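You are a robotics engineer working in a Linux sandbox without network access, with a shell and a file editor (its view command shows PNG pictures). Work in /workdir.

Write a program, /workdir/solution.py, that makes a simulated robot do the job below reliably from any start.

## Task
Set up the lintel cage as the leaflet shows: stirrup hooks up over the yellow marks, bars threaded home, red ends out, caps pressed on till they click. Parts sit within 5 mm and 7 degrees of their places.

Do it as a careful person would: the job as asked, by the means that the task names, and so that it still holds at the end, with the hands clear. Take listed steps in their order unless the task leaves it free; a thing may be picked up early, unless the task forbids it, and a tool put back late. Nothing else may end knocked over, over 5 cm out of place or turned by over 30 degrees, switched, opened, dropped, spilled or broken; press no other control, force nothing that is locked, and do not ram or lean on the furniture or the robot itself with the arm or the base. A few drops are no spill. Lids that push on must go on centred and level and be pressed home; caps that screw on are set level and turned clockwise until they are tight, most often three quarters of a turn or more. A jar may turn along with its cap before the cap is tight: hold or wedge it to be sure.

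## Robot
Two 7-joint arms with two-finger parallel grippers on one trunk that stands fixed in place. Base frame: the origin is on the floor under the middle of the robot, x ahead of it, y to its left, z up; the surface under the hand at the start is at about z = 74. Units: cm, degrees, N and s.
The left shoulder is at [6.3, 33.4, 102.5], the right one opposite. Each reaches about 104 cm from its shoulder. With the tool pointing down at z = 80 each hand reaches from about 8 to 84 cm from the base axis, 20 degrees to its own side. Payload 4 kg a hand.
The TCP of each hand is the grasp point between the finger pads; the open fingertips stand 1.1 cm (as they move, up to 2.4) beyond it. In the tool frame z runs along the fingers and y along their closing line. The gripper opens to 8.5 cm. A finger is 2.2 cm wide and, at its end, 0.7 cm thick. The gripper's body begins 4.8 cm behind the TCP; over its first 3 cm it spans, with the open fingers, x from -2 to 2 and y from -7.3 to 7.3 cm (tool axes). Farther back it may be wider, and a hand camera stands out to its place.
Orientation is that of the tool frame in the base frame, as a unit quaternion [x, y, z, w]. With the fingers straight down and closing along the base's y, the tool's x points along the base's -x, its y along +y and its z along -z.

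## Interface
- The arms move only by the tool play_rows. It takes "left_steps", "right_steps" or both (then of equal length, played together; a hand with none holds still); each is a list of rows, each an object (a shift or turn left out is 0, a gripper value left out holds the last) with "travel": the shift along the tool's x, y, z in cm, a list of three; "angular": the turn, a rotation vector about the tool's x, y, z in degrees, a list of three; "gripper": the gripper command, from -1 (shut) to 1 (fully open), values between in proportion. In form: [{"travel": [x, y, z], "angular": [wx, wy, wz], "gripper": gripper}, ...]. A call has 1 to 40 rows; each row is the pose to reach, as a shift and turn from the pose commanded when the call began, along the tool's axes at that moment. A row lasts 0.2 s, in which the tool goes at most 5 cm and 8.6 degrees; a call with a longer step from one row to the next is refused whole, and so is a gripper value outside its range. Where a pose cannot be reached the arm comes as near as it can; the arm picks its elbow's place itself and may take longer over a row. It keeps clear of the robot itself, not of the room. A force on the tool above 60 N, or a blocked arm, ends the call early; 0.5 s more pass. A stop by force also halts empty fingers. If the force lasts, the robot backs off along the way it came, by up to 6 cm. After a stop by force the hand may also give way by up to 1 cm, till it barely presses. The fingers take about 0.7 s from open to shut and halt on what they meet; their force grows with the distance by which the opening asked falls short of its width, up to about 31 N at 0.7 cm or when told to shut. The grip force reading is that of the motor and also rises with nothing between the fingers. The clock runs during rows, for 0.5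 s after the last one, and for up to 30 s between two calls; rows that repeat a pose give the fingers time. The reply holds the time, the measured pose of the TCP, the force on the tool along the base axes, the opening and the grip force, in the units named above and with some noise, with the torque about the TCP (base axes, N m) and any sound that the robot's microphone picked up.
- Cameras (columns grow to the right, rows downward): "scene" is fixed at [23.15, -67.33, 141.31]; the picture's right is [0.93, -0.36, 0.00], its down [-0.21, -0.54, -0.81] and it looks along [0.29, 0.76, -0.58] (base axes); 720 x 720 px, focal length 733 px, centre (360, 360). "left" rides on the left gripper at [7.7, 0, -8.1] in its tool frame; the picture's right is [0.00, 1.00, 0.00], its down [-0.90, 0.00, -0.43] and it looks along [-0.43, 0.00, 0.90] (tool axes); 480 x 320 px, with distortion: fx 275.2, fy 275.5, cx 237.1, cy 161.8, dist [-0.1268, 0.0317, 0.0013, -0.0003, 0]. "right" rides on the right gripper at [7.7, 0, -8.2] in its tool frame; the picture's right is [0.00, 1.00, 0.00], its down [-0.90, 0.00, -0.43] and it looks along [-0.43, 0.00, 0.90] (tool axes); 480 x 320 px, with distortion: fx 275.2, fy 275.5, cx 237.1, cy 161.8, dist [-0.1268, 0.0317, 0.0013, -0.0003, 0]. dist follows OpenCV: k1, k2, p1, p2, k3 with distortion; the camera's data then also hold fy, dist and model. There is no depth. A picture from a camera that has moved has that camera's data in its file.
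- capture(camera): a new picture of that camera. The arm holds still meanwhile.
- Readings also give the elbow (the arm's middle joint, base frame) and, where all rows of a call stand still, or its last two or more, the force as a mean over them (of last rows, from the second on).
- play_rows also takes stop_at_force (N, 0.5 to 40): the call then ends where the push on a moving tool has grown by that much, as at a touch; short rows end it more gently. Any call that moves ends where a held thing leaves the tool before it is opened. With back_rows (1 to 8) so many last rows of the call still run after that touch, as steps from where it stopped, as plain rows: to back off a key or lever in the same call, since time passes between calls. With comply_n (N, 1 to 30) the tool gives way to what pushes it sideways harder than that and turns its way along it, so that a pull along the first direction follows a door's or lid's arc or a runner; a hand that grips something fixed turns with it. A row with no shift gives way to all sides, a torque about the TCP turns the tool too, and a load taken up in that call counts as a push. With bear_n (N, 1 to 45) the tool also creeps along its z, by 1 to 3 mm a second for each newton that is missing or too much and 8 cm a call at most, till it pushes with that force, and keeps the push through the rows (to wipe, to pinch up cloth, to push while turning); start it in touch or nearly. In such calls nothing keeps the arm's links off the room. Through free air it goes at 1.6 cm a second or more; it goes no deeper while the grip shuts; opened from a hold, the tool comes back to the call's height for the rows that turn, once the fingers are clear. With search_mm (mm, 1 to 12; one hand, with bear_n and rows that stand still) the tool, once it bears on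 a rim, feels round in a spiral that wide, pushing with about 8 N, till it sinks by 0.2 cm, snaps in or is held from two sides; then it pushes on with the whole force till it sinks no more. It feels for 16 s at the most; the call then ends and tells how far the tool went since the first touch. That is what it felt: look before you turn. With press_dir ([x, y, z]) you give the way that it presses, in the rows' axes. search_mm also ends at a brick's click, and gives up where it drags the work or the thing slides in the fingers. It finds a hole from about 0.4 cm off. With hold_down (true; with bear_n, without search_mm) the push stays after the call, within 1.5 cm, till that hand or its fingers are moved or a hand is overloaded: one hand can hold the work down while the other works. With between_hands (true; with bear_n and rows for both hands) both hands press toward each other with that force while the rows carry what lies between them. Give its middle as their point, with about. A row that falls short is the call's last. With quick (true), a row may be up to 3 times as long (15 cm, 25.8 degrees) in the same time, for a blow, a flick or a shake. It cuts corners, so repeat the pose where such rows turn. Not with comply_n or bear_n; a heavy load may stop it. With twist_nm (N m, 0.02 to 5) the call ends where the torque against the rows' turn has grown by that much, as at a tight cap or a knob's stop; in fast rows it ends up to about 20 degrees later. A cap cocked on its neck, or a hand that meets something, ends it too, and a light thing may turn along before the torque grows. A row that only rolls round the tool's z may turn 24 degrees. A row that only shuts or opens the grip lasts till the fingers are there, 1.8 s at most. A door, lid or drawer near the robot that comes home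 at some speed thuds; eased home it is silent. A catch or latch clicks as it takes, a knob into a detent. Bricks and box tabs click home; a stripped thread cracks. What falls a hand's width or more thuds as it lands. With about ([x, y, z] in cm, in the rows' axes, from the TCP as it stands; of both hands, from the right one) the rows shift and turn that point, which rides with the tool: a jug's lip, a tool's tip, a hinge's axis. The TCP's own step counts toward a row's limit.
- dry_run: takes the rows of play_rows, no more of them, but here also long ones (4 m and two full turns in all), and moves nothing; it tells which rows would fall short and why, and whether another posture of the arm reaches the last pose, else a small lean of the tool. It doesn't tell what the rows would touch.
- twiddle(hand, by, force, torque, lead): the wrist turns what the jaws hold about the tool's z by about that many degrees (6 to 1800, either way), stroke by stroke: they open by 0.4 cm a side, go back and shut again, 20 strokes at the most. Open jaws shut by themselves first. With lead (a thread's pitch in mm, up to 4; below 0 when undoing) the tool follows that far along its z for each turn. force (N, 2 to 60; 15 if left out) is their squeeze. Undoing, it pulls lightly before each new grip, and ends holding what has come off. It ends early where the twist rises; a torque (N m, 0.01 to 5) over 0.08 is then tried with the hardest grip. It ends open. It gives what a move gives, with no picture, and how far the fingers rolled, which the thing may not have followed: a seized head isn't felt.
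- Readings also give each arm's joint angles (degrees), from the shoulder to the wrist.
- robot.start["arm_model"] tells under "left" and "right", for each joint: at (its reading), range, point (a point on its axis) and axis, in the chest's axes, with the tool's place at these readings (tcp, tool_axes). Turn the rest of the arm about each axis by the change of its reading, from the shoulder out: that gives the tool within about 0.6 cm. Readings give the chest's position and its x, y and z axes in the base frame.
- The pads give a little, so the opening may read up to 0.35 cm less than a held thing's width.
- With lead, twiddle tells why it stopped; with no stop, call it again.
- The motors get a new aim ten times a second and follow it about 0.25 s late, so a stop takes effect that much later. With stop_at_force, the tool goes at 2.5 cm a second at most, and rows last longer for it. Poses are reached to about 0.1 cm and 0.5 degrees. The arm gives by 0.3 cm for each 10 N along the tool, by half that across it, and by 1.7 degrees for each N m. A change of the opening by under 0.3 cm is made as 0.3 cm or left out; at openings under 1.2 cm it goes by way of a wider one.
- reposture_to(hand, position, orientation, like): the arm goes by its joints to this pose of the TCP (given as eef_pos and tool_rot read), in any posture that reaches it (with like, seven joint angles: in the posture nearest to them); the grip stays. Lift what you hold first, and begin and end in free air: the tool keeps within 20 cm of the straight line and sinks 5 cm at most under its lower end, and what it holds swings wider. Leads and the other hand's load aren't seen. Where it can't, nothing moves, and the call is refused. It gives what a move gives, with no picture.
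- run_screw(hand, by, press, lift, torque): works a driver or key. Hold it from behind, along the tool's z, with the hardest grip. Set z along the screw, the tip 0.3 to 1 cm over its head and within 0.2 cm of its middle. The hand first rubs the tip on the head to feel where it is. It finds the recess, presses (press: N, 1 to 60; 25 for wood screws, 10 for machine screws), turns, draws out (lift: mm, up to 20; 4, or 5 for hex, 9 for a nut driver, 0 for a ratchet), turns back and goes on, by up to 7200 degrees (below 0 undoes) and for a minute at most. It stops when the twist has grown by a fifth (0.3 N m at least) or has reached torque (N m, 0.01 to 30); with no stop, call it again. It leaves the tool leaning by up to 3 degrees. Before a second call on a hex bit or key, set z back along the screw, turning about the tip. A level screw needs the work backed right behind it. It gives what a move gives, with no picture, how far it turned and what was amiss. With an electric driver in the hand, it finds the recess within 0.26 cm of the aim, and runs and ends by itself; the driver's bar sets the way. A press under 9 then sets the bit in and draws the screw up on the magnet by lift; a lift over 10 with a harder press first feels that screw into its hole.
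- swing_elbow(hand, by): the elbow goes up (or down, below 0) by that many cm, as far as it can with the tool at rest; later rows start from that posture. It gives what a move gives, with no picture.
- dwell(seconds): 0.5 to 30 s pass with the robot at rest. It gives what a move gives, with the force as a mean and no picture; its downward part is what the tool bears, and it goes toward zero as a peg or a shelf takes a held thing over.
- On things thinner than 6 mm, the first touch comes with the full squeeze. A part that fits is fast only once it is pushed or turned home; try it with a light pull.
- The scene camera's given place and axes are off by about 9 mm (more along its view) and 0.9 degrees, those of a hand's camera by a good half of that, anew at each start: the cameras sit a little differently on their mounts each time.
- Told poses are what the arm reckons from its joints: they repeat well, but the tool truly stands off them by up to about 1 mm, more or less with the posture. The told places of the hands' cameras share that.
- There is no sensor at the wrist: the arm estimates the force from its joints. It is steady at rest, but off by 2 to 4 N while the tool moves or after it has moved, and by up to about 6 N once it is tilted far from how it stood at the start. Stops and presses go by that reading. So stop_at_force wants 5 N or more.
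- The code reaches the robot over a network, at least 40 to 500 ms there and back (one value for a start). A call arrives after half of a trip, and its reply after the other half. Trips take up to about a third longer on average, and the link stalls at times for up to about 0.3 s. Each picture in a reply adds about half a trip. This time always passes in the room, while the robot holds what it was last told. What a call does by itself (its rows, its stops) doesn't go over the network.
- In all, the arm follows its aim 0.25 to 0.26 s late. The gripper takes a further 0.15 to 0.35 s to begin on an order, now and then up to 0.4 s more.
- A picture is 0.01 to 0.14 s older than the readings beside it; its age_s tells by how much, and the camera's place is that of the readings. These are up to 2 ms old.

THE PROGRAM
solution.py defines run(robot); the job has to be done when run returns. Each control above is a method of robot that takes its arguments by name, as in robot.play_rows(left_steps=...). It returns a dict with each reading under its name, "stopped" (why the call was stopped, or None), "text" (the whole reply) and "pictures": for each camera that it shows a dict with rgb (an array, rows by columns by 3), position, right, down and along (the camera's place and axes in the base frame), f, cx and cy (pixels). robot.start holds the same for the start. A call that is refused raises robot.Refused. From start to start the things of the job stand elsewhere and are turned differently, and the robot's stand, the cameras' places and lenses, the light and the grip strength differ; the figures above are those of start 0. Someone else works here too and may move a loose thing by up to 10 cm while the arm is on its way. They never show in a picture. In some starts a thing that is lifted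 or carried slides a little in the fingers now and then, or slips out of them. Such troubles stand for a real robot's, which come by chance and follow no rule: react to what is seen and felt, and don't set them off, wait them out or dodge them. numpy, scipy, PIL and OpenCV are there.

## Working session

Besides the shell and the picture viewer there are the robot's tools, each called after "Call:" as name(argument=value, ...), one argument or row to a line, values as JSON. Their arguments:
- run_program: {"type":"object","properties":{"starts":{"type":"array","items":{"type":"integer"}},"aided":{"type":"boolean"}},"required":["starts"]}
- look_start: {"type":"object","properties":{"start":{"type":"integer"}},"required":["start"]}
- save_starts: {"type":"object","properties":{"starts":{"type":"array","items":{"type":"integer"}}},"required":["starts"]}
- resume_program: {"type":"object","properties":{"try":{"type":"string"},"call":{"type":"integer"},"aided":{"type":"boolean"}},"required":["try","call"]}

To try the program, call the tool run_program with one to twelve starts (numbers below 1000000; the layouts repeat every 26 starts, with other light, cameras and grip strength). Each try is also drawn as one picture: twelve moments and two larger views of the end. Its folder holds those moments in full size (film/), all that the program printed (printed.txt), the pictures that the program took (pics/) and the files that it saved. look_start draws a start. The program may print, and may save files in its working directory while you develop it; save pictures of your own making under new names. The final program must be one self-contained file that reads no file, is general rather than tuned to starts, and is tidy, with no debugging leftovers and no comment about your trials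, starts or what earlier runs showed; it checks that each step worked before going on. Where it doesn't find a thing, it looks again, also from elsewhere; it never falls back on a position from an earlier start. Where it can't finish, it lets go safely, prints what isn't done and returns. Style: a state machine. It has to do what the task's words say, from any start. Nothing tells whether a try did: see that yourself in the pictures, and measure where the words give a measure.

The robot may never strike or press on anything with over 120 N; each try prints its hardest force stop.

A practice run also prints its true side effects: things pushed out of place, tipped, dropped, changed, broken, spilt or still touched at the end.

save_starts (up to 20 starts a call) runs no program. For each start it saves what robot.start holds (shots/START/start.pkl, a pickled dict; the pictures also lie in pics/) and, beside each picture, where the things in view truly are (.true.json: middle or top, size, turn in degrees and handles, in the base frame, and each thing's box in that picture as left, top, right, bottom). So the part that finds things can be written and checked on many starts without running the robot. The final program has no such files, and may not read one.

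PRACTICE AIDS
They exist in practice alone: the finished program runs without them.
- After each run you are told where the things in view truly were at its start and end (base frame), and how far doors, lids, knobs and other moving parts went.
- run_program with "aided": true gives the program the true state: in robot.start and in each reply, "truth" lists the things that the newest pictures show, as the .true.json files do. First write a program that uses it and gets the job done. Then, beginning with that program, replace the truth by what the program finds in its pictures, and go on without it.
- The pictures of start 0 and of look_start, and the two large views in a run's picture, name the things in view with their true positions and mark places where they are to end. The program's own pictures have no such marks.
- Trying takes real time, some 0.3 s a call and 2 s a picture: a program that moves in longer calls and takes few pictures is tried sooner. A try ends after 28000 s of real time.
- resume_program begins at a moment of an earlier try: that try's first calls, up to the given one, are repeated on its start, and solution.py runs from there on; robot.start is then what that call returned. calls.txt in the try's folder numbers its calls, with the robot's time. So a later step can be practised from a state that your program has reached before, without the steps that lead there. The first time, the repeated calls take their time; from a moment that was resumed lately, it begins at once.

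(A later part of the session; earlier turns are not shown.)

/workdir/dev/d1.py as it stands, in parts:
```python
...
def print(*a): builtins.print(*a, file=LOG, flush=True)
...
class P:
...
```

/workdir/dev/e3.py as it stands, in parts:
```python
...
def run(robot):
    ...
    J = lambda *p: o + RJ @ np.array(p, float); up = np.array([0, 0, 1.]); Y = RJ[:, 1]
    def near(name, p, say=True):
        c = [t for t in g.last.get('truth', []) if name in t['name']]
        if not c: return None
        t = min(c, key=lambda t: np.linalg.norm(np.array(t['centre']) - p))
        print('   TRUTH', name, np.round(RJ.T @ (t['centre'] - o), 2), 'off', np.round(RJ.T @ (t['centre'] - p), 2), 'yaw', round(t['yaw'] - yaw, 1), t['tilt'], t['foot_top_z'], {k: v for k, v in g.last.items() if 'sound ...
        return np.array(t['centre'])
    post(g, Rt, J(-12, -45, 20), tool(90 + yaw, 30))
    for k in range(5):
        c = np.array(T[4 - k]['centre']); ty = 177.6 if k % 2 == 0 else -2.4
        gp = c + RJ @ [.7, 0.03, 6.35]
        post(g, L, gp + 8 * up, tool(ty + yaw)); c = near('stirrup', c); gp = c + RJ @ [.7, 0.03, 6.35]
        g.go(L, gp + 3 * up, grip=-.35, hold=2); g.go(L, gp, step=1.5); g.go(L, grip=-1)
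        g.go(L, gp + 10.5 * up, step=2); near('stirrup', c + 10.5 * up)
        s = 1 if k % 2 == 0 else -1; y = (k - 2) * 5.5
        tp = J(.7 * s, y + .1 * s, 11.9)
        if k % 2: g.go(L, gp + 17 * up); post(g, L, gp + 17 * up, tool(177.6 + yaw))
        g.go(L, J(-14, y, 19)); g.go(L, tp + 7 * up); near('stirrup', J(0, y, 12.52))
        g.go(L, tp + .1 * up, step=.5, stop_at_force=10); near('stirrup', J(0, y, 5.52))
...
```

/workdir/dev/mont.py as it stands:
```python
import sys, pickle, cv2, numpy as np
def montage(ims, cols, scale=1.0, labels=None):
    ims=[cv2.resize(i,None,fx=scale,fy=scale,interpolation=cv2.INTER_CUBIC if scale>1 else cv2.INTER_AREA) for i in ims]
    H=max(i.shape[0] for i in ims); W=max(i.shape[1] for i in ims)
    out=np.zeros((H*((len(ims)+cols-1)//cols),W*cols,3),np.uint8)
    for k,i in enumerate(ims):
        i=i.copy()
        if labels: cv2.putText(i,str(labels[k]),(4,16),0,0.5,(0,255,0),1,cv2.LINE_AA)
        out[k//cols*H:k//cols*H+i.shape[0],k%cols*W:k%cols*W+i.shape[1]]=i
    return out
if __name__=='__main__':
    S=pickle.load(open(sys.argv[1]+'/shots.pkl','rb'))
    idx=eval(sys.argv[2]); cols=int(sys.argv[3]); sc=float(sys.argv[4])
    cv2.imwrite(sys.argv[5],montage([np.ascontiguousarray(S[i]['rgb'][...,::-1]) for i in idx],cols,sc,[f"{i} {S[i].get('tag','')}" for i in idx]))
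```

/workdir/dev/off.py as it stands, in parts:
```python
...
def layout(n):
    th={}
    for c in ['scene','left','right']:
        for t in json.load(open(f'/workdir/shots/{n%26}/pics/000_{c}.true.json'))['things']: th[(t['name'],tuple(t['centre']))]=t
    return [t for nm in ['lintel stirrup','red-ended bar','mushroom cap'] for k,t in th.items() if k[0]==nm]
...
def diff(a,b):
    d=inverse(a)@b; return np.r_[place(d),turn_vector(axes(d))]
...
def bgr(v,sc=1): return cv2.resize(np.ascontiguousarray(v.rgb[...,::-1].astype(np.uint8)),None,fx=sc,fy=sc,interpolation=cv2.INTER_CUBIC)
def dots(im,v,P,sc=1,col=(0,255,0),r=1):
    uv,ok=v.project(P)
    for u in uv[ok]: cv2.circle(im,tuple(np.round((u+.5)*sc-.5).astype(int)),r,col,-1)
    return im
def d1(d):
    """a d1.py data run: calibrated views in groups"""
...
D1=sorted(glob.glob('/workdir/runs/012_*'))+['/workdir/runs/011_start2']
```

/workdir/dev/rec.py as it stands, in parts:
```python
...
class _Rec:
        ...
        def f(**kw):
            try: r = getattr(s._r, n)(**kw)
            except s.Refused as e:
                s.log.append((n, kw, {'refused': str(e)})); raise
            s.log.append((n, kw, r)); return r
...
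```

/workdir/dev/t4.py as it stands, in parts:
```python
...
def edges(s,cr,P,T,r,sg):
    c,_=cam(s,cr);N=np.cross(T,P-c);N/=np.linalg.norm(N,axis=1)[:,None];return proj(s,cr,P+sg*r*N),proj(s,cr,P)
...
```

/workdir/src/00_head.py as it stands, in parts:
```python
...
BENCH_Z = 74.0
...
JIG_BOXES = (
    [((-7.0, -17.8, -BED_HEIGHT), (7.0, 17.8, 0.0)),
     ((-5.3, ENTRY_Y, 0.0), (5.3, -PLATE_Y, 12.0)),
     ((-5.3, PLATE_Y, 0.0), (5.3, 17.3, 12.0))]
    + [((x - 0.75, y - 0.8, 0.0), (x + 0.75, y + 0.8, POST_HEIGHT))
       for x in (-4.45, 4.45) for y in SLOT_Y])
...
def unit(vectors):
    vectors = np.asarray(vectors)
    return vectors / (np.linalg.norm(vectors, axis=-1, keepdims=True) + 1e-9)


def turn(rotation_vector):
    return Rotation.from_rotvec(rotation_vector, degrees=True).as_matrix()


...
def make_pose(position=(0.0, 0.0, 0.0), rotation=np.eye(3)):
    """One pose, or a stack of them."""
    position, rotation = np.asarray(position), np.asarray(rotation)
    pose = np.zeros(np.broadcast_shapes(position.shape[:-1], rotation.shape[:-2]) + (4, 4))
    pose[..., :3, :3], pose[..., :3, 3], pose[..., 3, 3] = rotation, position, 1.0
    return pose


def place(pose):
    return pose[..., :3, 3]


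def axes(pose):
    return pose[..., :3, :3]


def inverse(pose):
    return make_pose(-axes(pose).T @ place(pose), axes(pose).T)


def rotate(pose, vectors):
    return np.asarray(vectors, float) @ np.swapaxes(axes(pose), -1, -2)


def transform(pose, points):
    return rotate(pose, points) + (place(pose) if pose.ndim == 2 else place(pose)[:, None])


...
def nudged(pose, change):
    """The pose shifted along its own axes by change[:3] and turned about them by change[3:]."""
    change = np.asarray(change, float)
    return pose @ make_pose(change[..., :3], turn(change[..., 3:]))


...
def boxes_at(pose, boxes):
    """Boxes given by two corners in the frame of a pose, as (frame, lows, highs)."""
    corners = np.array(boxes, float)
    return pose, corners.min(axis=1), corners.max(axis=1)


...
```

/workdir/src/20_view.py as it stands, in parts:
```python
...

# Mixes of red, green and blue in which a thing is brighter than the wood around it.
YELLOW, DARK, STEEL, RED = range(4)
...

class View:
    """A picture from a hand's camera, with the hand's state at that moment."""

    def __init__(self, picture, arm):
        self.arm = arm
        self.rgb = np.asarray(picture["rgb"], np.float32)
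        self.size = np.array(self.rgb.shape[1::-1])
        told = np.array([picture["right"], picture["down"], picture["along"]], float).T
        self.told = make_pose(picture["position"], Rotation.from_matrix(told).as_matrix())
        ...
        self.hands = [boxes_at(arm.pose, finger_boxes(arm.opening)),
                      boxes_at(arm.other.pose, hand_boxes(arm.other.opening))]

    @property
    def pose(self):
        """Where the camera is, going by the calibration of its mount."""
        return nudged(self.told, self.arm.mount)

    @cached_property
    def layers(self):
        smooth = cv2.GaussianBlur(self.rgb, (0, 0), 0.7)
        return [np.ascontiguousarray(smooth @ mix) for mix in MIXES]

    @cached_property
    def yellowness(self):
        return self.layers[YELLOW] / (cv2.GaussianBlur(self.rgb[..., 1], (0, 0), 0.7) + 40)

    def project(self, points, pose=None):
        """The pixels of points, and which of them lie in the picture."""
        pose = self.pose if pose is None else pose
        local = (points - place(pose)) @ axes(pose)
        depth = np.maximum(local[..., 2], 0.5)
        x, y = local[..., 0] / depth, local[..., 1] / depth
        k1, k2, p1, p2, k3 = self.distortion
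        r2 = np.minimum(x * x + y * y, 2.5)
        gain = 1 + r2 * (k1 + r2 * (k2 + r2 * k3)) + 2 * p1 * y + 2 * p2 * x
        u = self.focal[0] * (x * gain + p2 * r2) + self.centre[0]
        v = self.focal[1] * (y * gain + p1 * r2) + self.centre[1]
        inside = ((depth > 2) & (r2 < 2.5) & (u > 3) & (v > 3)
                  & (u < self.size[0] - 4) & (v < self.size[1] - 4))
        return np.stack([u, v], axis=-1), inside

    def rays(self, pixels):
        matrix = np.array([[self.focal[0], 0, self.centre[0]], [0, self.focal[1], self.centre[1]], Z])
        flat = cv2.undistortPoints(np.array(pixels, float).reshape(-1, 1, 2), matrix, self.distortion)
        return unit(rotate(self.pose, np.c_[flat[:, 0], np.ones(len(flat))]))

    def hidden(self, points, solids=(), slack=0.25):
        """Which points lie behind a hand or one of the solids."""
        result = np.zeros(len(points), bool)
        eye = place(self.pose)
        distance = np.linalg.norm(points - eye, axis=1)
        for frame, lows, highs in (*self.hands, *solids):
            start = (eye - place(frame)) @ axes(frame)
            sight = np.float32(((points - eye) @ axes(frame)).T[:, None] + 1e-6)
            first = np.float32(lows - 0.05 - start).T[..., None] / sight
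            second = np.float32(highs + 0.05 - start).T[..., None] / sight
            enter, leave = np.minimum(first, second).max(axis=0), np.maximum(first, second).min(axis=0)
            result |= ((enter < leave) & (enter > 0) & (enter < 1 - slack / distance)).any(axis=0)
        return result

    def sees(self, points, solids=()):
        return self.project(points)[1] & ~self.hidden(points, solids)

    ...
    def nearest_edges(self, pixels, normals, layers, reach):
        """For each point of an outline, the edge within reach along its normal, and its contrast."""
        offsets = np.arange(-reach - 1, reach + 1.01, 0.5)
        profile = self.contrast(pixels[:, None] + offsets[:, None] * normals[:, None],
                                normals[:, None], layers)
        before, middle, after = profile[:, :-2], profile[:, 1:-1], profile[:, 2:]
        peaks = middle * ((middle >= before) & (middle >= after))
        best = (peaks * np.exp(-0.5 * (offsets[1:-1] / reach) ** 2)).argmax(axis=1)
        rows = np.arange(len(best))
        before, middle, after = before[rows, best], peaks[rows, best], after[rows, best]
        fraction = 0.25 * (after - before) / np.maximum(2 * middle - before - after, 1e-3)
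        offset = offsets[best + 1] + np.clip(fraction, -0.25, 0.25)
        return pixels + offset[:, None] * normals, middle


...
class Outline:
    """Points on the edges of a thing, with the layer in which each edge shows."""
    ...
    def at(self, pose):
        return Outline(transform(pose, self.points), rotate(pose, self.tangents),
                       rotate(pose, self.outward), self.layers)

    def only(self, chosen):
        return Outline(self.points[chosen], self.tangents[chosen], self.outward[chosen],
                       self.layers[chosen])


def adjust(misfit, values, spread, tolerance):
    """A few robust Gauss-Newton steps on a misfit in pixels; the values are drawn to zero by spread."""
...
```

View /workdir/v/a.png

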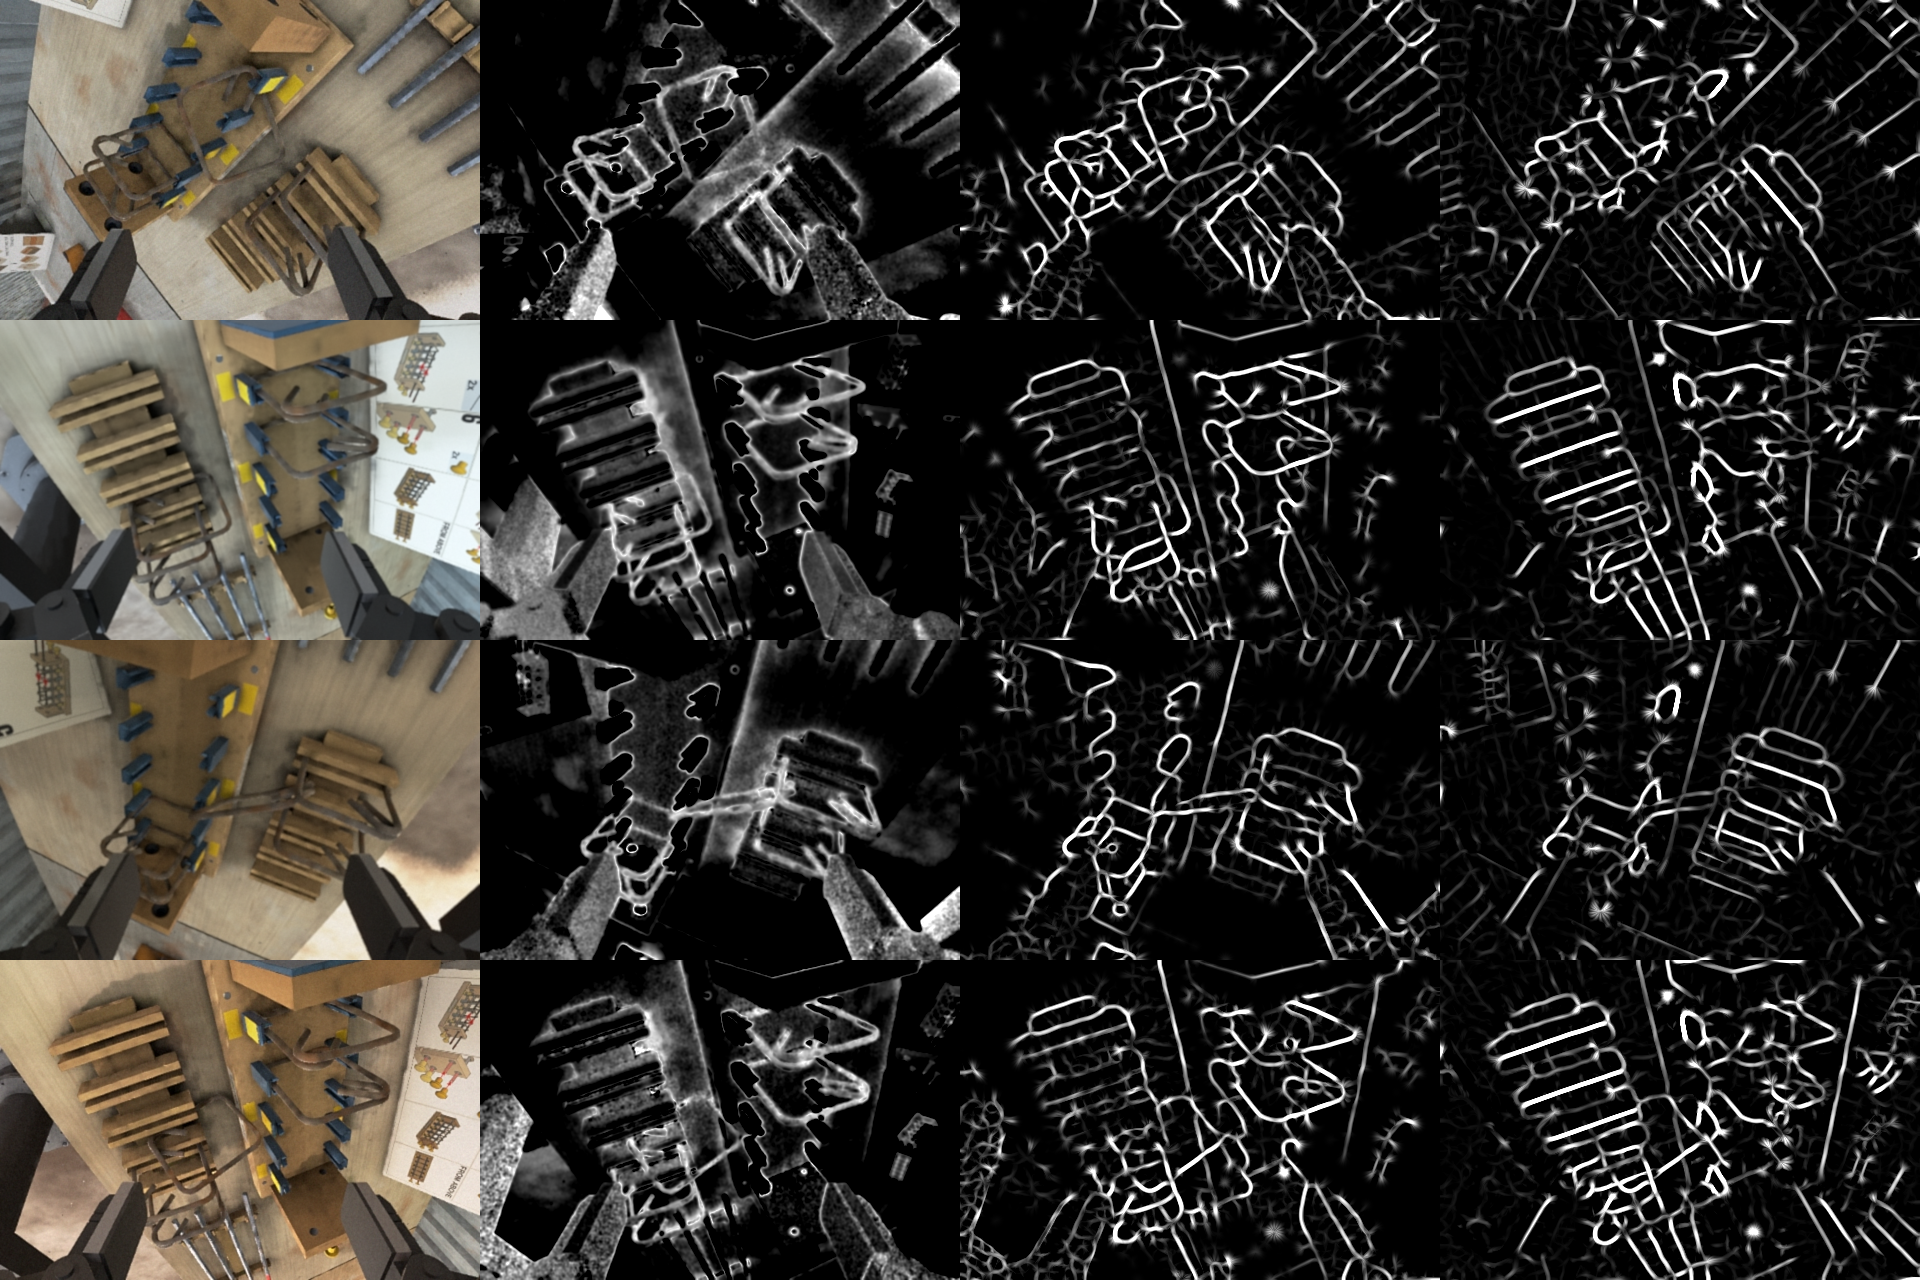

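```bash
cd /workdir && python - <<'E'
s=open('src/20_view.py').read()
a=s.index('# Mixes of'); b=s.index('class View')
s=s[:a]+'''# The layers of a picture: in each of them one material is brighter than the wood around it.
YELLOW, DARK, RED, STEEL, WIRE = range(5)


'''+s[b:]
a=s.index('    @cached_property\n    def layers'); b=s.index('    def project')
s=s[:a]+'''    @cached_property
    def colours(self):
        return cv2.split(cv2.GaussianBlur(self.rgb, (0, 0), 0.7))

    @cached_property
    def layers(self):
        red, green, blue = self.colours
        log_red, log_green, log_blue = 100 * np.log(np.array(self.colours) + WP[0])
        return [2 * green - red - blue, -red, red - green, log_blue - 1.1 * log_red,
                log_blue + WP[1] * log_red - (1 + WP[1] + WP[2]) * log_green]

    @cached_property
    def yellowness(self):
        return self.layers[YELLOW] / (self.colours[1] + 40)

    @cached_property
    def redness(self):
        red, green, blue = self.colours
        return (red - 2 * green + blue) / (red + 40)

    @cached_property
    def ridges(self):
        """How much each pixel looks like the middle of a wire (0 to 1), for eight directions."""
        grid = np.stack(np.meshgrid(np.arange(-11, 12), np.arange(-11, 12)), axis=-1)

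        def stripe(angle, offset):
            along, across = grid @ (np.cos(angle), np.sin(angle)), grid @ (-np.sin(angle), np.cos(angle))
            kernel = np.exp(-0.5 * ((along / WP[3]) ** 2 + ((across - offset) / 0.9) ** 2))
            return cv2.filter2D(self.layers[WIRE], -1, kernel / kernel.sum())

        strength = [stripe(angle, 0) - np.maximum(stripe(angle, -WP[4]), stripe(angle, WP[4]))
                    for angle in np.arange(8) * np.pi / 8]
        rusty = self.layers[STEEL] < np.median(self.layers[STEEL]) + WP[5]
        return np.clip((np.array(strength) - WP[6]) / WP[7], 0, 1) * rusty

'''+s[b:]
s=s.replace('range(5)\n','range(5)\nWP=[15,0.3,0.25,3.5,5.5,26,1.0,6.0]\n',1)
open('src/20_view.py','w').write(s)
E
cat > src/40_parts.py <<'E'
# ---------------------------------------------------------------------------- the parts

def tube_outline(points, tangents, radius, eye, layer):
    """The two sides of a tube as they show from an eye."""
    across = np.cross(tangents, unit(points - eye))
    outward = np.r_[unit(across), -unit(across)]
    outline = Outline(np.tile(points, (2, 1)) + radius * outward,
                      np.tile(np.broadcast_to(tangents, points.shape), (2, 1)),
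                      outward, np.full(len(outward), layer))
    return outline.only(np.tile(np.linalg.norm(across, axis=1) > 0.1, 2))


def joined(*outlines):
    return Outline(*(np.concatenate([getattr(outline, name) for outline in outlines])
                     for name in ("points", "tangents", "outward", "layers")))


def axes_along(direction):
    """Axes whose y is a direction and whose x is level."""
    direction = unit(direction)
    level = unit(np.cross(direction, Z + 1e-4 * X))
    return np.array([level, direction, np.cross(level, direction)]).T


def stirrup_wire(spacing):
    """Points along a stirrup's wire, from the end of one hook to the end of the other, and tangents."""
    def bend(x, y, z, first, last):
        return [(x + 1.2 * np.cos(angle), y, z + 1.2 * np.sin(angle))
                for angle in np.radians(np.linspace(first, last, 10))]

    line = np.array(bend(-3, 0.28, 4, 225, 90) + bend(3, 0, 4, 90, 0) + bend(3, 0, -4, 0, -90)
                    + bend(-3, 0, -4, 270, 180) + bend(-3, -0.32, 4, 180, 45))
    tail = np.array([2.0, 0.0, -2.0])
    line = np.vstack([line[0] + tail, line, line[-1] + tail])
    lengths = np.r_[0, np.cumsum(np.linalg.norm(np.diff(line, axis=0), axis=1))]
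    marks = np.arange(spacing / 2, lengths[-1], spacing)
    before, points, after = (np.stack([np.interp(marks + step, lengths, row) for row in line.T], axis=1)
                             for step in (-0.15, 0.0, 0.15))
    return points, unit(after - before)


class Part:
    def __init__(self, pose):
        self.pose = pose


class Stirrup(Part):
    """Its frame: x across it with the hooks at -x, y through it, z toward the hooks' end."""

    NAME = "stirrup"
    BOXES = [((-4.5, -0.3, -5.5), (4.5, 0.3, -4.9)), ((-4.5, -0.3, 4.9), (4.5, 0.45, 5.5)),
             ((-4.5, -0.5, -5.5), (-3.9, 0.3, 5.5)), ((3.9, -0.3, -5.5), (4.5, 0.3, 5.5)),
             ((-4.1, 0.0, 1.0), (-1.7, 0.6, 3.4)), ((-2.4, -0.6, 2.7), (0.0, 0.0, 5.1))]
    CONTRAST = 3.0
    POINTS, TANGENTS = stirrup_wire(0.6)

    @classmethod
    def outline(cls, eye):
        outline = tube_outline(cls.POINTS, cls.TANGENTS, 0.3, eye, WIRE)
        sights, wire = unit(outline.points + 0.2 * outline.outward - eye), cls.POINTS - eye
        misses = (wire ** 2).sum(axis=1) - (sights @ wire.T) ** 2
        return outline.only(misses.min(axis=1) > 0.42 ** 2)


class Bar(Part):
    """Its frame: y runs from the red end to the tip."""

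    NAME = "bar"
    HALF = 19.5
    RED_LENGTH = 4.5
    BOXES = [((-0.55, -HALF, -0.55), (0.55, HALF, 0.55))]
    CONTRAST = 6.0

    @classmethod
    def outline(cls, eye):
        radius, band = 0.53, cls.RED_LENGTH - cls.HALF
        facing = unit(eye * (1, 0, 1))
        across = np.cross(facing, Y)
        rows = [(y * Y + radius * (side * np.cos(angle) * facing + np.sin(angle) * across),
                 np.cos(angle) * across - side * np.sin(angle) * facing, out * Y, layer)
                for y, out, side, layer in ((-cls.HALF, -1, np.sign(eye[1] + cls.HALF), RED),
                                            (band, 1, 1, RED),
                                            (cls.HALF, 1, np.sign(cls.HALF - eye[1]), STEEL))
                for angle in np.linspace(-0.5, 0.5, 5)]
        return joined(tube_outline(np.arange(0.4 - cls.HALF, band, 0.6)[:, None] * Y, Y, radius, eye, RED),
                      tube_outline(np.arange(band + 0.8, cls.HALF, 0.9)[:, None] * Y, Y, radius, eye, STEEL),
                      Outline(*(np.array(column) for column in zip(*rows))))


class Cap(Part):
    """Its frame: y runs from the dome to the mouth of the socket."""

    NAME = "cap"
    HALF = 1.95
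    BOXES = [((-1.9, -HALF, -1.9), (1.9, -0.65, 1.9)), ((-0.95, -0.65, -0.95), (0.95, HALF, 0.95))]
    CONTRAST = 10.0
    STEM = np.array([(-0.65, 0.925), (HALF, 0.925)])
    HEAD = np.array([(-0.65, 1.9)] + [(-1.45 - 0.5 * np.sin(angle), 1.9 * np.cos(angle))
                                      for angle in np.radians(np.arange(0, 91, 15))])

    @classmethod
    def outline(cls, eye):
        around = axes_along(eye)
        angles = np.radians(np.arange(0, 360, 7.5))[:, None]
        outward = np.cos(angles) * around[:, 0] + np.sin(angles) * around[:, 2]
        bodies = []
        for profile in (cls.STEM, cls.HEAD):
            reach = np.c_[outward[:, 1], np.hypot(outward[:, 0], outward[:, 2])] @ profile.T
            y, radius = profile[reach.argmax(axis=1)].T[..., None]
            bodies.append(Outline(y * Y + radius * unit(outward * (1, 0, 1)), np.cross(outward, around[:, 1]),
                                  outward, np.full(len(outward), YELLOW)))
        sides = tube_outline(np.arange(-0.3, cls.HALF, 0.25)[:, None] * Y, Y, cls.STEM[0, 1], eye, YELLOW)

        def beyond(outline, body):
            extent = (unit(body.points - eye) @ outward.T).max(axis=0)
            excess = (unit(outline.points - eye) @ outward.T - extent).max(axis=1)
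            return outline.only(excess * np.linalg.norm(eye) > 0.2)

        return joined(beyond(joined(bodies[0], sides), bodies[1]), beyond(bodies[1], bodies[0]))


E
cat > src/45_find.py <<'E'
# ------------------------------------------------------------------------ finding parts

def fit(kind, guess, views, solids, spread=(1, 1, 1, 20, 20, 20), reach=0.6, pivot=None):
    """Moves a part's outline onto the edges in the views.

    The guess may shift and turn about a pivot by about the spread. Gives the pose and the
    share of the visible outline that lies on edges.
    """
    pivot = guess if pivot is None else pivot
    local = inverse(pivot) @ guess

    def match(view, pose, reach):
        eye = transform(inverse(pose), place(view.pose))
        outline = kind.outline(eye)
        outline = outline.only(view.sees(transform(pose, outline.points), solids))
        scale = view.focal[0] / np.linalg.norm(outline.points - eye, axis=1)
        pixels, normals = view.normals(outline.at(pose))
        found, contrast = view.nearest_edges(pixels, normals, outline.layers,
                                             np.clip(reach * scale, 1.5, 20))
        normals = normals / np.hypot(0.9, 0.08 * scale)[:, None]
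        good = contrast > kind.CONTRAST
        close = good & (np.abs(((found - pixels) * normals).sum(axis=1)) < 1)
        return view, outline.points[good], found[good], normals[good], close

    def misfit(values):
        pose = nudged(pivot, values) @ local
        return np.concatenate([((view.project(transform(pose, points))[0] - found) * normals).sum(axis=1)
                               for view, points, found, normals, _ in matches])

    values = np.zeros(6)
    for stage_reach in np.geomspace(reach, 0.15, int(3 + 4 * reach)):
        matches = [match(view, nudged(pivot, values) @ local, stage_reach) for view in views]
        values = adjust(misfit, values, np.divide(spread, 4), 4 * stage_reach)
    close = np.concatenate([close for *_, close in matches])
    return nudged(pivot, values) @ local, close.sum() / max(len(close), 25)


def voxels(centre, half_width, height, spacing):
    across = np.arange(-half_width, half_width, spacing, dtype=np.float32)
    up = np.arange(BENCH_Z + 0.3, BENCH_Z + height, spacing, dtype=np.float32)
    return np.stack(np.meshgrid(centre[0] + across, centre[1] + across, up), axis=-1).reshape(-1, 3)


def wire_evidence(views, points, tangents=None, seen=None):
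    """How much the views agree that a wire runs through each point (along its tangent)."""
    total, count = 0.0, 0.0
    for index, view in enumerate(views):
        pixels, inside = view.project(points)
        columns, rows = np.moveaxis(np.clip(pixels + 0.5, 0, view.size - 1).astype(int), -1, 0)
        if tangents is None:
            strength = view.ridges.max(axis=0)[rows, columns]
        else:
            along = view.project(points + 0.1 * tangents)[0] - pixels
            direction = np.rint(np.arctan2(along[..., 1], along[..., 0]) * 8 / np.pi).astype(int) % 8
            strength = view.ridges[direction, rows, columns]
        inside = inside if seen is None else seen[index]
        total, count = total + strength * inside, count + inside
    return total / np.maximum(count, 3.5)


def stirrup_guesses(views, centre, solids):
    """Rough poses of stirrups that stand or lie in any way near a point."""
    random = np.random.default_rng(0)
    points = voxels(centre, 22, 16, 0.35)
    points = points[np.argsort(-wire_evidence(views, points))[:9000]]
    seen = [view.sees(points, solids)[:, None] for view in views]
    directions = unit([d for d in itertools.product(range(-2, 3), repeat=3) if d > (0, 0, 0) and max(np.abs(d)) == 2])
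    evidence = np.mean([wire_evidence(views, points[:, None] + shift * directions, directions, seen)
                        for shift in (-0.8, 0, 0.8)], axis=0)
    best = np.argsort(-evidence.max(axis=1))[:700]
    points, tangents = points[best], directions[evidence[best].argmax(axis=1)]

    first, second = cKDTree(points).query_pairs(11.0, output_type="ndarray").T
    offset, normal = points[second] - points[first], np.cross(tangents[first], tangents[second])
    corner = ((np.linalg.norm(normal, axis=1) > 0.95) & (np.abs((offset * normal).sum(axis=1)) < 1.0)
              & (np.linalg.norm(np.cross(offset, tangents[first]), axis=1) > 2))
    chosen = random.permutation(np.flatnonzero(corner))[:4000]
    first, offset = first[chosen], offset[chosen]
    along = (offset * tangents[first]).sum(axis=1, keepdims=True) * tangents[first]
    sides = unit(1e-3 * tangents[first] - along), unit(offset - along)
    poses = np.concatenate([make_pose(points[first] + along + 4.2 * x + 5.2 * z,
                                      np.stack([x, np.cross(z, x), z], axis=-1)) for x, z in (sides, sides[::-1])])
    ring, ring_tangents = (array[4:-4] for array in stirrup_wire(1.2))

    def rate(poses):
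        return wire_evidence(views, transform(poses, ring), rotate(poses, ring_tangents)).mean(axis=1)

    def distinct(poses, count, distance):
        marks = np.c_[place(poses), 4 * (poses[:, :3, 2, None] * poses[:, None, :3, 2]).reshape(-1, 9),
                      4 * (poses[:, :3, 0, None] * poses[:, None, :3, 0]).reshape(-1, 9)]
        order, kept = np.argsort(-rate(poses)), []
        while len(order) and len(kept) < count:
            kept.append(order[0])
            order = order[np.linalg.norm(marks[order] - marks[order[0]], axis=1) > distance]
        return poses[kept]

    for count, size in ((300, 0.5), (200, 0.4), (150, 0.3), (100, 0.25), (60, 0.2), (40, 0.15), (40, 0.1)):
        poses = distinct(poses, count, 1.0)
        changes = size * random.normal(size=(24, 6)) * (1, 1, 1, 12, 12, 12) * (np.arange(24) > 0)[:, None]
        tries = nudged(poses[:, None], changes)
        poses = tries[np.arange(len(poses)), rate(tries.reshape(-1, 4, 4)).reshape(-1, 24).argmax(axis=1)]
    poses = distinct(poses, 12, 2.5)
    return poses, rate(poses), points


E
python - <<'E'
s=open('/workdir/src/20_view.py').read()
s=s.replace('''        offsets = np.arange(-reach - 1, reach + 1.01, 0.5)
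''','''        reach = np.reshape(reach, (-1, 1))
        widest = np.ceil(reach.max(initial=1)) + 1
        offsets = np.arange(-widest, widest + 0.1, 0.5)
''').replace('''        peaks = middle * ((middle >= before) & (middle >= after))
''','''        peaks = middle * ((middle >= before) & (middle >= after) & (np.abs(offsets[1:-1]) <= reach))
''')
open('/workdir/src/20_view.py','w').write(s)
E
cat > dev/t9.py <<'E'
exec(open('dev/off.py').read())
FL=[np.eye(4)]+[make_pose(rotation=turn(180*a)) for a in (X,Y,Z)]
RACK=[((-5.1,s*.4,-6.25),(5.1,s*1.1,-3.05)) for s in(-1,1)]
ims=[]
for d in D1:
    g=d1(d); j=g['jig']; T=[make_pose(t['centre'],axes(j)) for t in layout(g['n'])[:5]]
    V=g['drop']; tr=[t for t in g['drop'][1].truth if 'stirrup' in t['name']][2]
    known=[T[3],T[4],j@make_pose((0,11,5.5)),j@make_pose((0,5.5,5.5),turn(180*Z))]
    sol=[boxes_at(j,JIG_BOXES)]+[boxes_at(t,RACK) for t in T]
    known=[fit(Stirrup,k,V,sol) for k in known]; print(g['n'],'known',np.array([k[1] for k in known]))
    sol+=[boxes_at(k[0],Stirrup.BOXES) for k in known]
    t=time.time(); P,r,pts=stirrup_guesses(V,transform(j,(-8,0,0)),sol); t=time.time()-t
    print('  ',round(t,1),r[:8],np.linalg.norm(place(P)-tr['centre'],axis=1)[:8])
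    F=[max((fit(Stirrup,p@f,V,sol) for f in FL),key=lambda x:x[1]) for p in P[:4]]; print('  ',np.array([f[1] for f in F]),np.array([np.linalg.norm(place(f[0])-tr['centre']) for f in F]))
    b=max(F,key=lambda x:x[1])[0]
    ims+=[dots(bgr(V[0]),V[0],pts,r=0),dots(bgr(V[3]),V[3],transform(b,Stirrup.POINTS),r=1)]
cv2.imwrite('v/a.png',montage(ims,4,.9))
E
python dev/t9.py
```

```text
11 known [0.77 0.61 0.71 0.7 ]
   2.6 [0.68 0.67 0.65 0.64 0.63 0.62 0.62 0.61] [16.03 14.59 13.51 16.08 15.85 17.93 15.11 17.33]
   [0.59 0.56 0.48 0.69] [16.05 14.94 13.65 16.08]
13 known [0.7  0.62 0.62 0.64]
   2.8 [0.66 0.64 0.63 0.61 0.61 0.59 0.58 0.56] [22.69 21.73 22.82 21.49 24.22 21.1  22.71 24.33]
   [0.57 0.56 0.49 0.52] [22.42 22.38 22.24 21.77]
17 known [0.72 0.73 0.69 0.7 ]
   2.7 [0.67 0.63 0.62 0.61 0.58 0.57 0.56 0.56] [36.43 35.33 34.61 36.22 34.27 34.04 33.91 38.06]
   [0.54 0.67 0.51 0.53] [36.08 35.23 34.46 35.63]
18 known [0.8  0.63 0.65 0.63]
   2.4 [0.67 0.65 0.62 0.6  0.58 0.57 0.56 0.56] [21.32 20.09 19.14 18.95 19.39 18.92 21.16 22.  ]
   [0.61 0.69 0.59 0.56] [21.38 19.77 19.33 18.97]
21 known [0.68 0.79 0.78 0.77]
   2.3 [0.64 0.63 0.61 0.6  0.59 0.59 0.59 0.58] [ 6.63  6.98  8.14  6.31  8.41 11.27  9.89  6.83]
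   [0.61 0.55 0.5  0.53] [6.64 7.22 7.94 6.19]
24 known [0.63 0.66 0.64 0.65]
   2.5 [0.68 0.66 0.61 0.6  0.59 0.59 0.58 0.57] [ 8.39  8.42  8.68  8.79  7.71 10.86  8.73  7.3 ]
   [0.66 0.5  0.56 0.5 ] [8.35 8.55 8.58 8.84]
5 known [0.75 0.7  0.71 0.7 ]
   2.3 [0.68 0.64 0.63 0.6  0.59 0.58 0.58 0.55] [15.77 16.25 16.29 18.35 16.9  17.3  15.8  18.38]
   [0.65 0.6  0.52 0.57] [16.18 16.34 16.   18.24]
7 known [0.62 0.69 0.7  0.64]
   2.2 [0.69 0.69 0.65 0.64 0.61 0.58 0.58 0.58] [7.9  7.93 6.78 7.   6.56 7.33 9.36 8.31]
   [0.71 0.63 0.56 0.54] [8.67 7.74 7.21 7.14]
9 known [0.79 0.73 0.65 0.67]
   2.3 [0.64 0.63 0.62 0.6  0.56 0.55 0.55 0.55] [14.3  12.15 13.98 13.66 11.95 11.04 14.44 13.79]
   [0.66 0.59 0.76 0.55] [14.33 12.31 14.1  13.99]
2 known [0.62 0.64 0.66 0.59]
   2.2 [0.58 0.58 0.53 0.52 0.51 0.51 0.5  0.5 ] [5.64 8.88 3.78 5.61 6.21 6.2  8.82 7.21]
   [0.53 0.6  0.5  0.47] [5.75 8.79 4.14 5.68]
```

```bash
cd /workdir && cat > dev/t10.py <<'E'
exec(open('dev/off.py').read())
FL=[np.eye(4)]+[make_pose(rotation=turn(180*a)) for a in (X,Y,Z)]
RACK=[((-5.1,s*.4,-6.25),(5.1,s*1.1,-3.05)) for s in(-1,1)]
ims=[];LAB={};lab=[]
ring,rt=stirrup_wire(.9)
for d in D1:
    g=d1(d); j=g['jig']; T=[make_pose(t['centre'],axes(j)) for t in layout(g['n'])[:5]]
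    V=g['drop']; tr=[[t for t in v.truth if 'stirrup' in t['name']] for v in V]; tr=[t for t in tr if len(t)==5][0]
    known=[make_pose(tr[3]['centre'],axes(j)),make_pose(tr[4]['centre'],axes(j)),make_pose(tr[0]['centre'],axes(j)),make_pose(tr[1]['centre'],axes(j)@turn(180*Z))]
    sol=[boxes_at(j,JIG_BOXES)]+[boxes_at(t,RACK) for t in T]
    T2=[fit(Stirrup,k,g['left']+g['right'],sol,reach=.3)[0] for k in T]
    print(g['n'],'rack',np.mean([diff(a,b) for a,b in zip(T,T2)],0),np.std([diff(a,b) for a,b in zip(T,T2)],0))
    known=[fit(Stirrup,k,V,sol,reach=.3)[0] for k in known]
    Rr=Rotation.random(400000,random_state=1).as_matrix()
    P=make_pose(tr[2]['centre'],Rr); z=transform(P,ring[4:-4:2])[...,2]; P=P[np.abs(np.ptp(z,axis=1)+.6-np.ptp(tr[2]['foot_top_z']))<.9][:40000]
    r=np.concatenate([wire_evidence(V,transform(p,ring),rotate(p,rt)).mean(1) for p in np.array_split(P,8)])
    F=[fit(Stirrup,p@f,V,sol,spread=(.2,.2,.2,10,10,10),reach=.3) for p in P[np.argsort(-r)[:3]] for f in FL]
    sc=[wire_evidence(V,transform(p,ring),rotate(p,rt)).mean() for p,_ in F]; b=F[np.argmax(sc)][0]
    print('   ',np.array(sc[:4]),np.array([f[1] for f in F[:4]]),place(b)-tr[2]['centre'])
    LAB[g['n']]=dict(rack=T2,known=known,stray=b)
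    for k in (0,3):
        im=dots(bgr(V[k],2),V[k],transform(b,Stirrup.POINTS),2,r=1); u=np.clip(2*V[k].project(place(b))[0].astype(int),150,[810,490]); ims.append(im[u[1]-150:u[1]+150,u[0]-150:u[0]+150]);lab.append(g['n'])
pickle.dump(LAB,open('dev/lab.pkl','wb'))
cv2.imwrite('v/a.png',montage(ims,6,1,lab))
E
python dev/t10.py
```

```text
11 rack [ 0.06 -0.01 -0.1   1.8  -0.11 -0.64] [0.04 0.06 0.02 0.52 0.22 0.26]
    [0.44 0.38 0.4  0.37] [0.57 0.46 0.49 0.43] [ 0.16  0.02 -0.01]
13 rack [ 0.03  0.21 -0.15  2.55  0.17 -0.46] [0.04 0.05 0.05 0.23 0.45 0.22]
    [0.38 0.33 0.33 0.35] [0.6  0.49 0.46 0.45] [ 0.    0.14 -0.14]
17 rack [ 0.1  -0.03 -0.25  1.82  0.27 -0.46] [0.06 0.04 0.02 0.28 0.42 0.13]
    [0.21 0.24 0.22 0.21] [0.3  0.34 0.33 0.3 ] [-0.11 -0.13  0.01]
18 rack [ 0.03 -0.02 -0.04  1.96  0.02 -0.58] [0.05 0.03 0.02 0.33 0.23 0.22]
    [0.4  0.36 0.33 0.36] [0.53 0.4  0.45 0.44] [ 0.09 -0.    0.01]
21 rack [ 0.    0.11 -0.07  2.26  0.13 -0.44] [0.01 0.02 0.02 0.27 0.24 0.13]
    [0.33 0.3  0.33 0.26] [0.34 0.4  0.39 0.35] [ 0.01  0.19 -0.24]
24 rack [-0.    0.03 -0.09  1.97 -0.   -0.63] [0.04 0.02 0.01 0.29 0.13 0.08]
    [0.29 0.26 0.24 0.27] [0.33 0.34 0.33 0.33] [0.01 0.09 0.03]
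5 rack [-0.1   0.06  0.04  2.05  0.31 -0.57] [0.02 0.02 0.02 0.22 0.07 0.13]
    [0.43 0.37 0.4  0.39] [0.54 0.47 0.48 0.44] [ 0.03 -0.   -0.01]
7 rack [ 0.06 -0.    0.04  1.67  0.13 -0.78] [0.04 0.04 0.02 0.17 0.29 0.22]
    [0.35 0.32 0.31 0.33] [0.43 0.43 0.4  0.41] [ 0.07 -0.06  0.07]
9 rack [-0.03  0.02 -0.07  2.12  0.09 -0.61] [0.02 0.03 0.02 0.34 0.2  0.35]
    [0.28 0.24 0.27 0.25] [0.43 0.38 0.5  0.4 ] [-0.02 -0.06 -0.06]
2 rack [ 0.08  0.16 -0.04  1.93  0.12 -0.74] [0.04 0.03 0.04 0.42 0.32 0.29]
    [0.26 0.15 0.2  0.19] [0.27 0.25 0.22 0.23] [ 0.09  0.12 -0.02]
```

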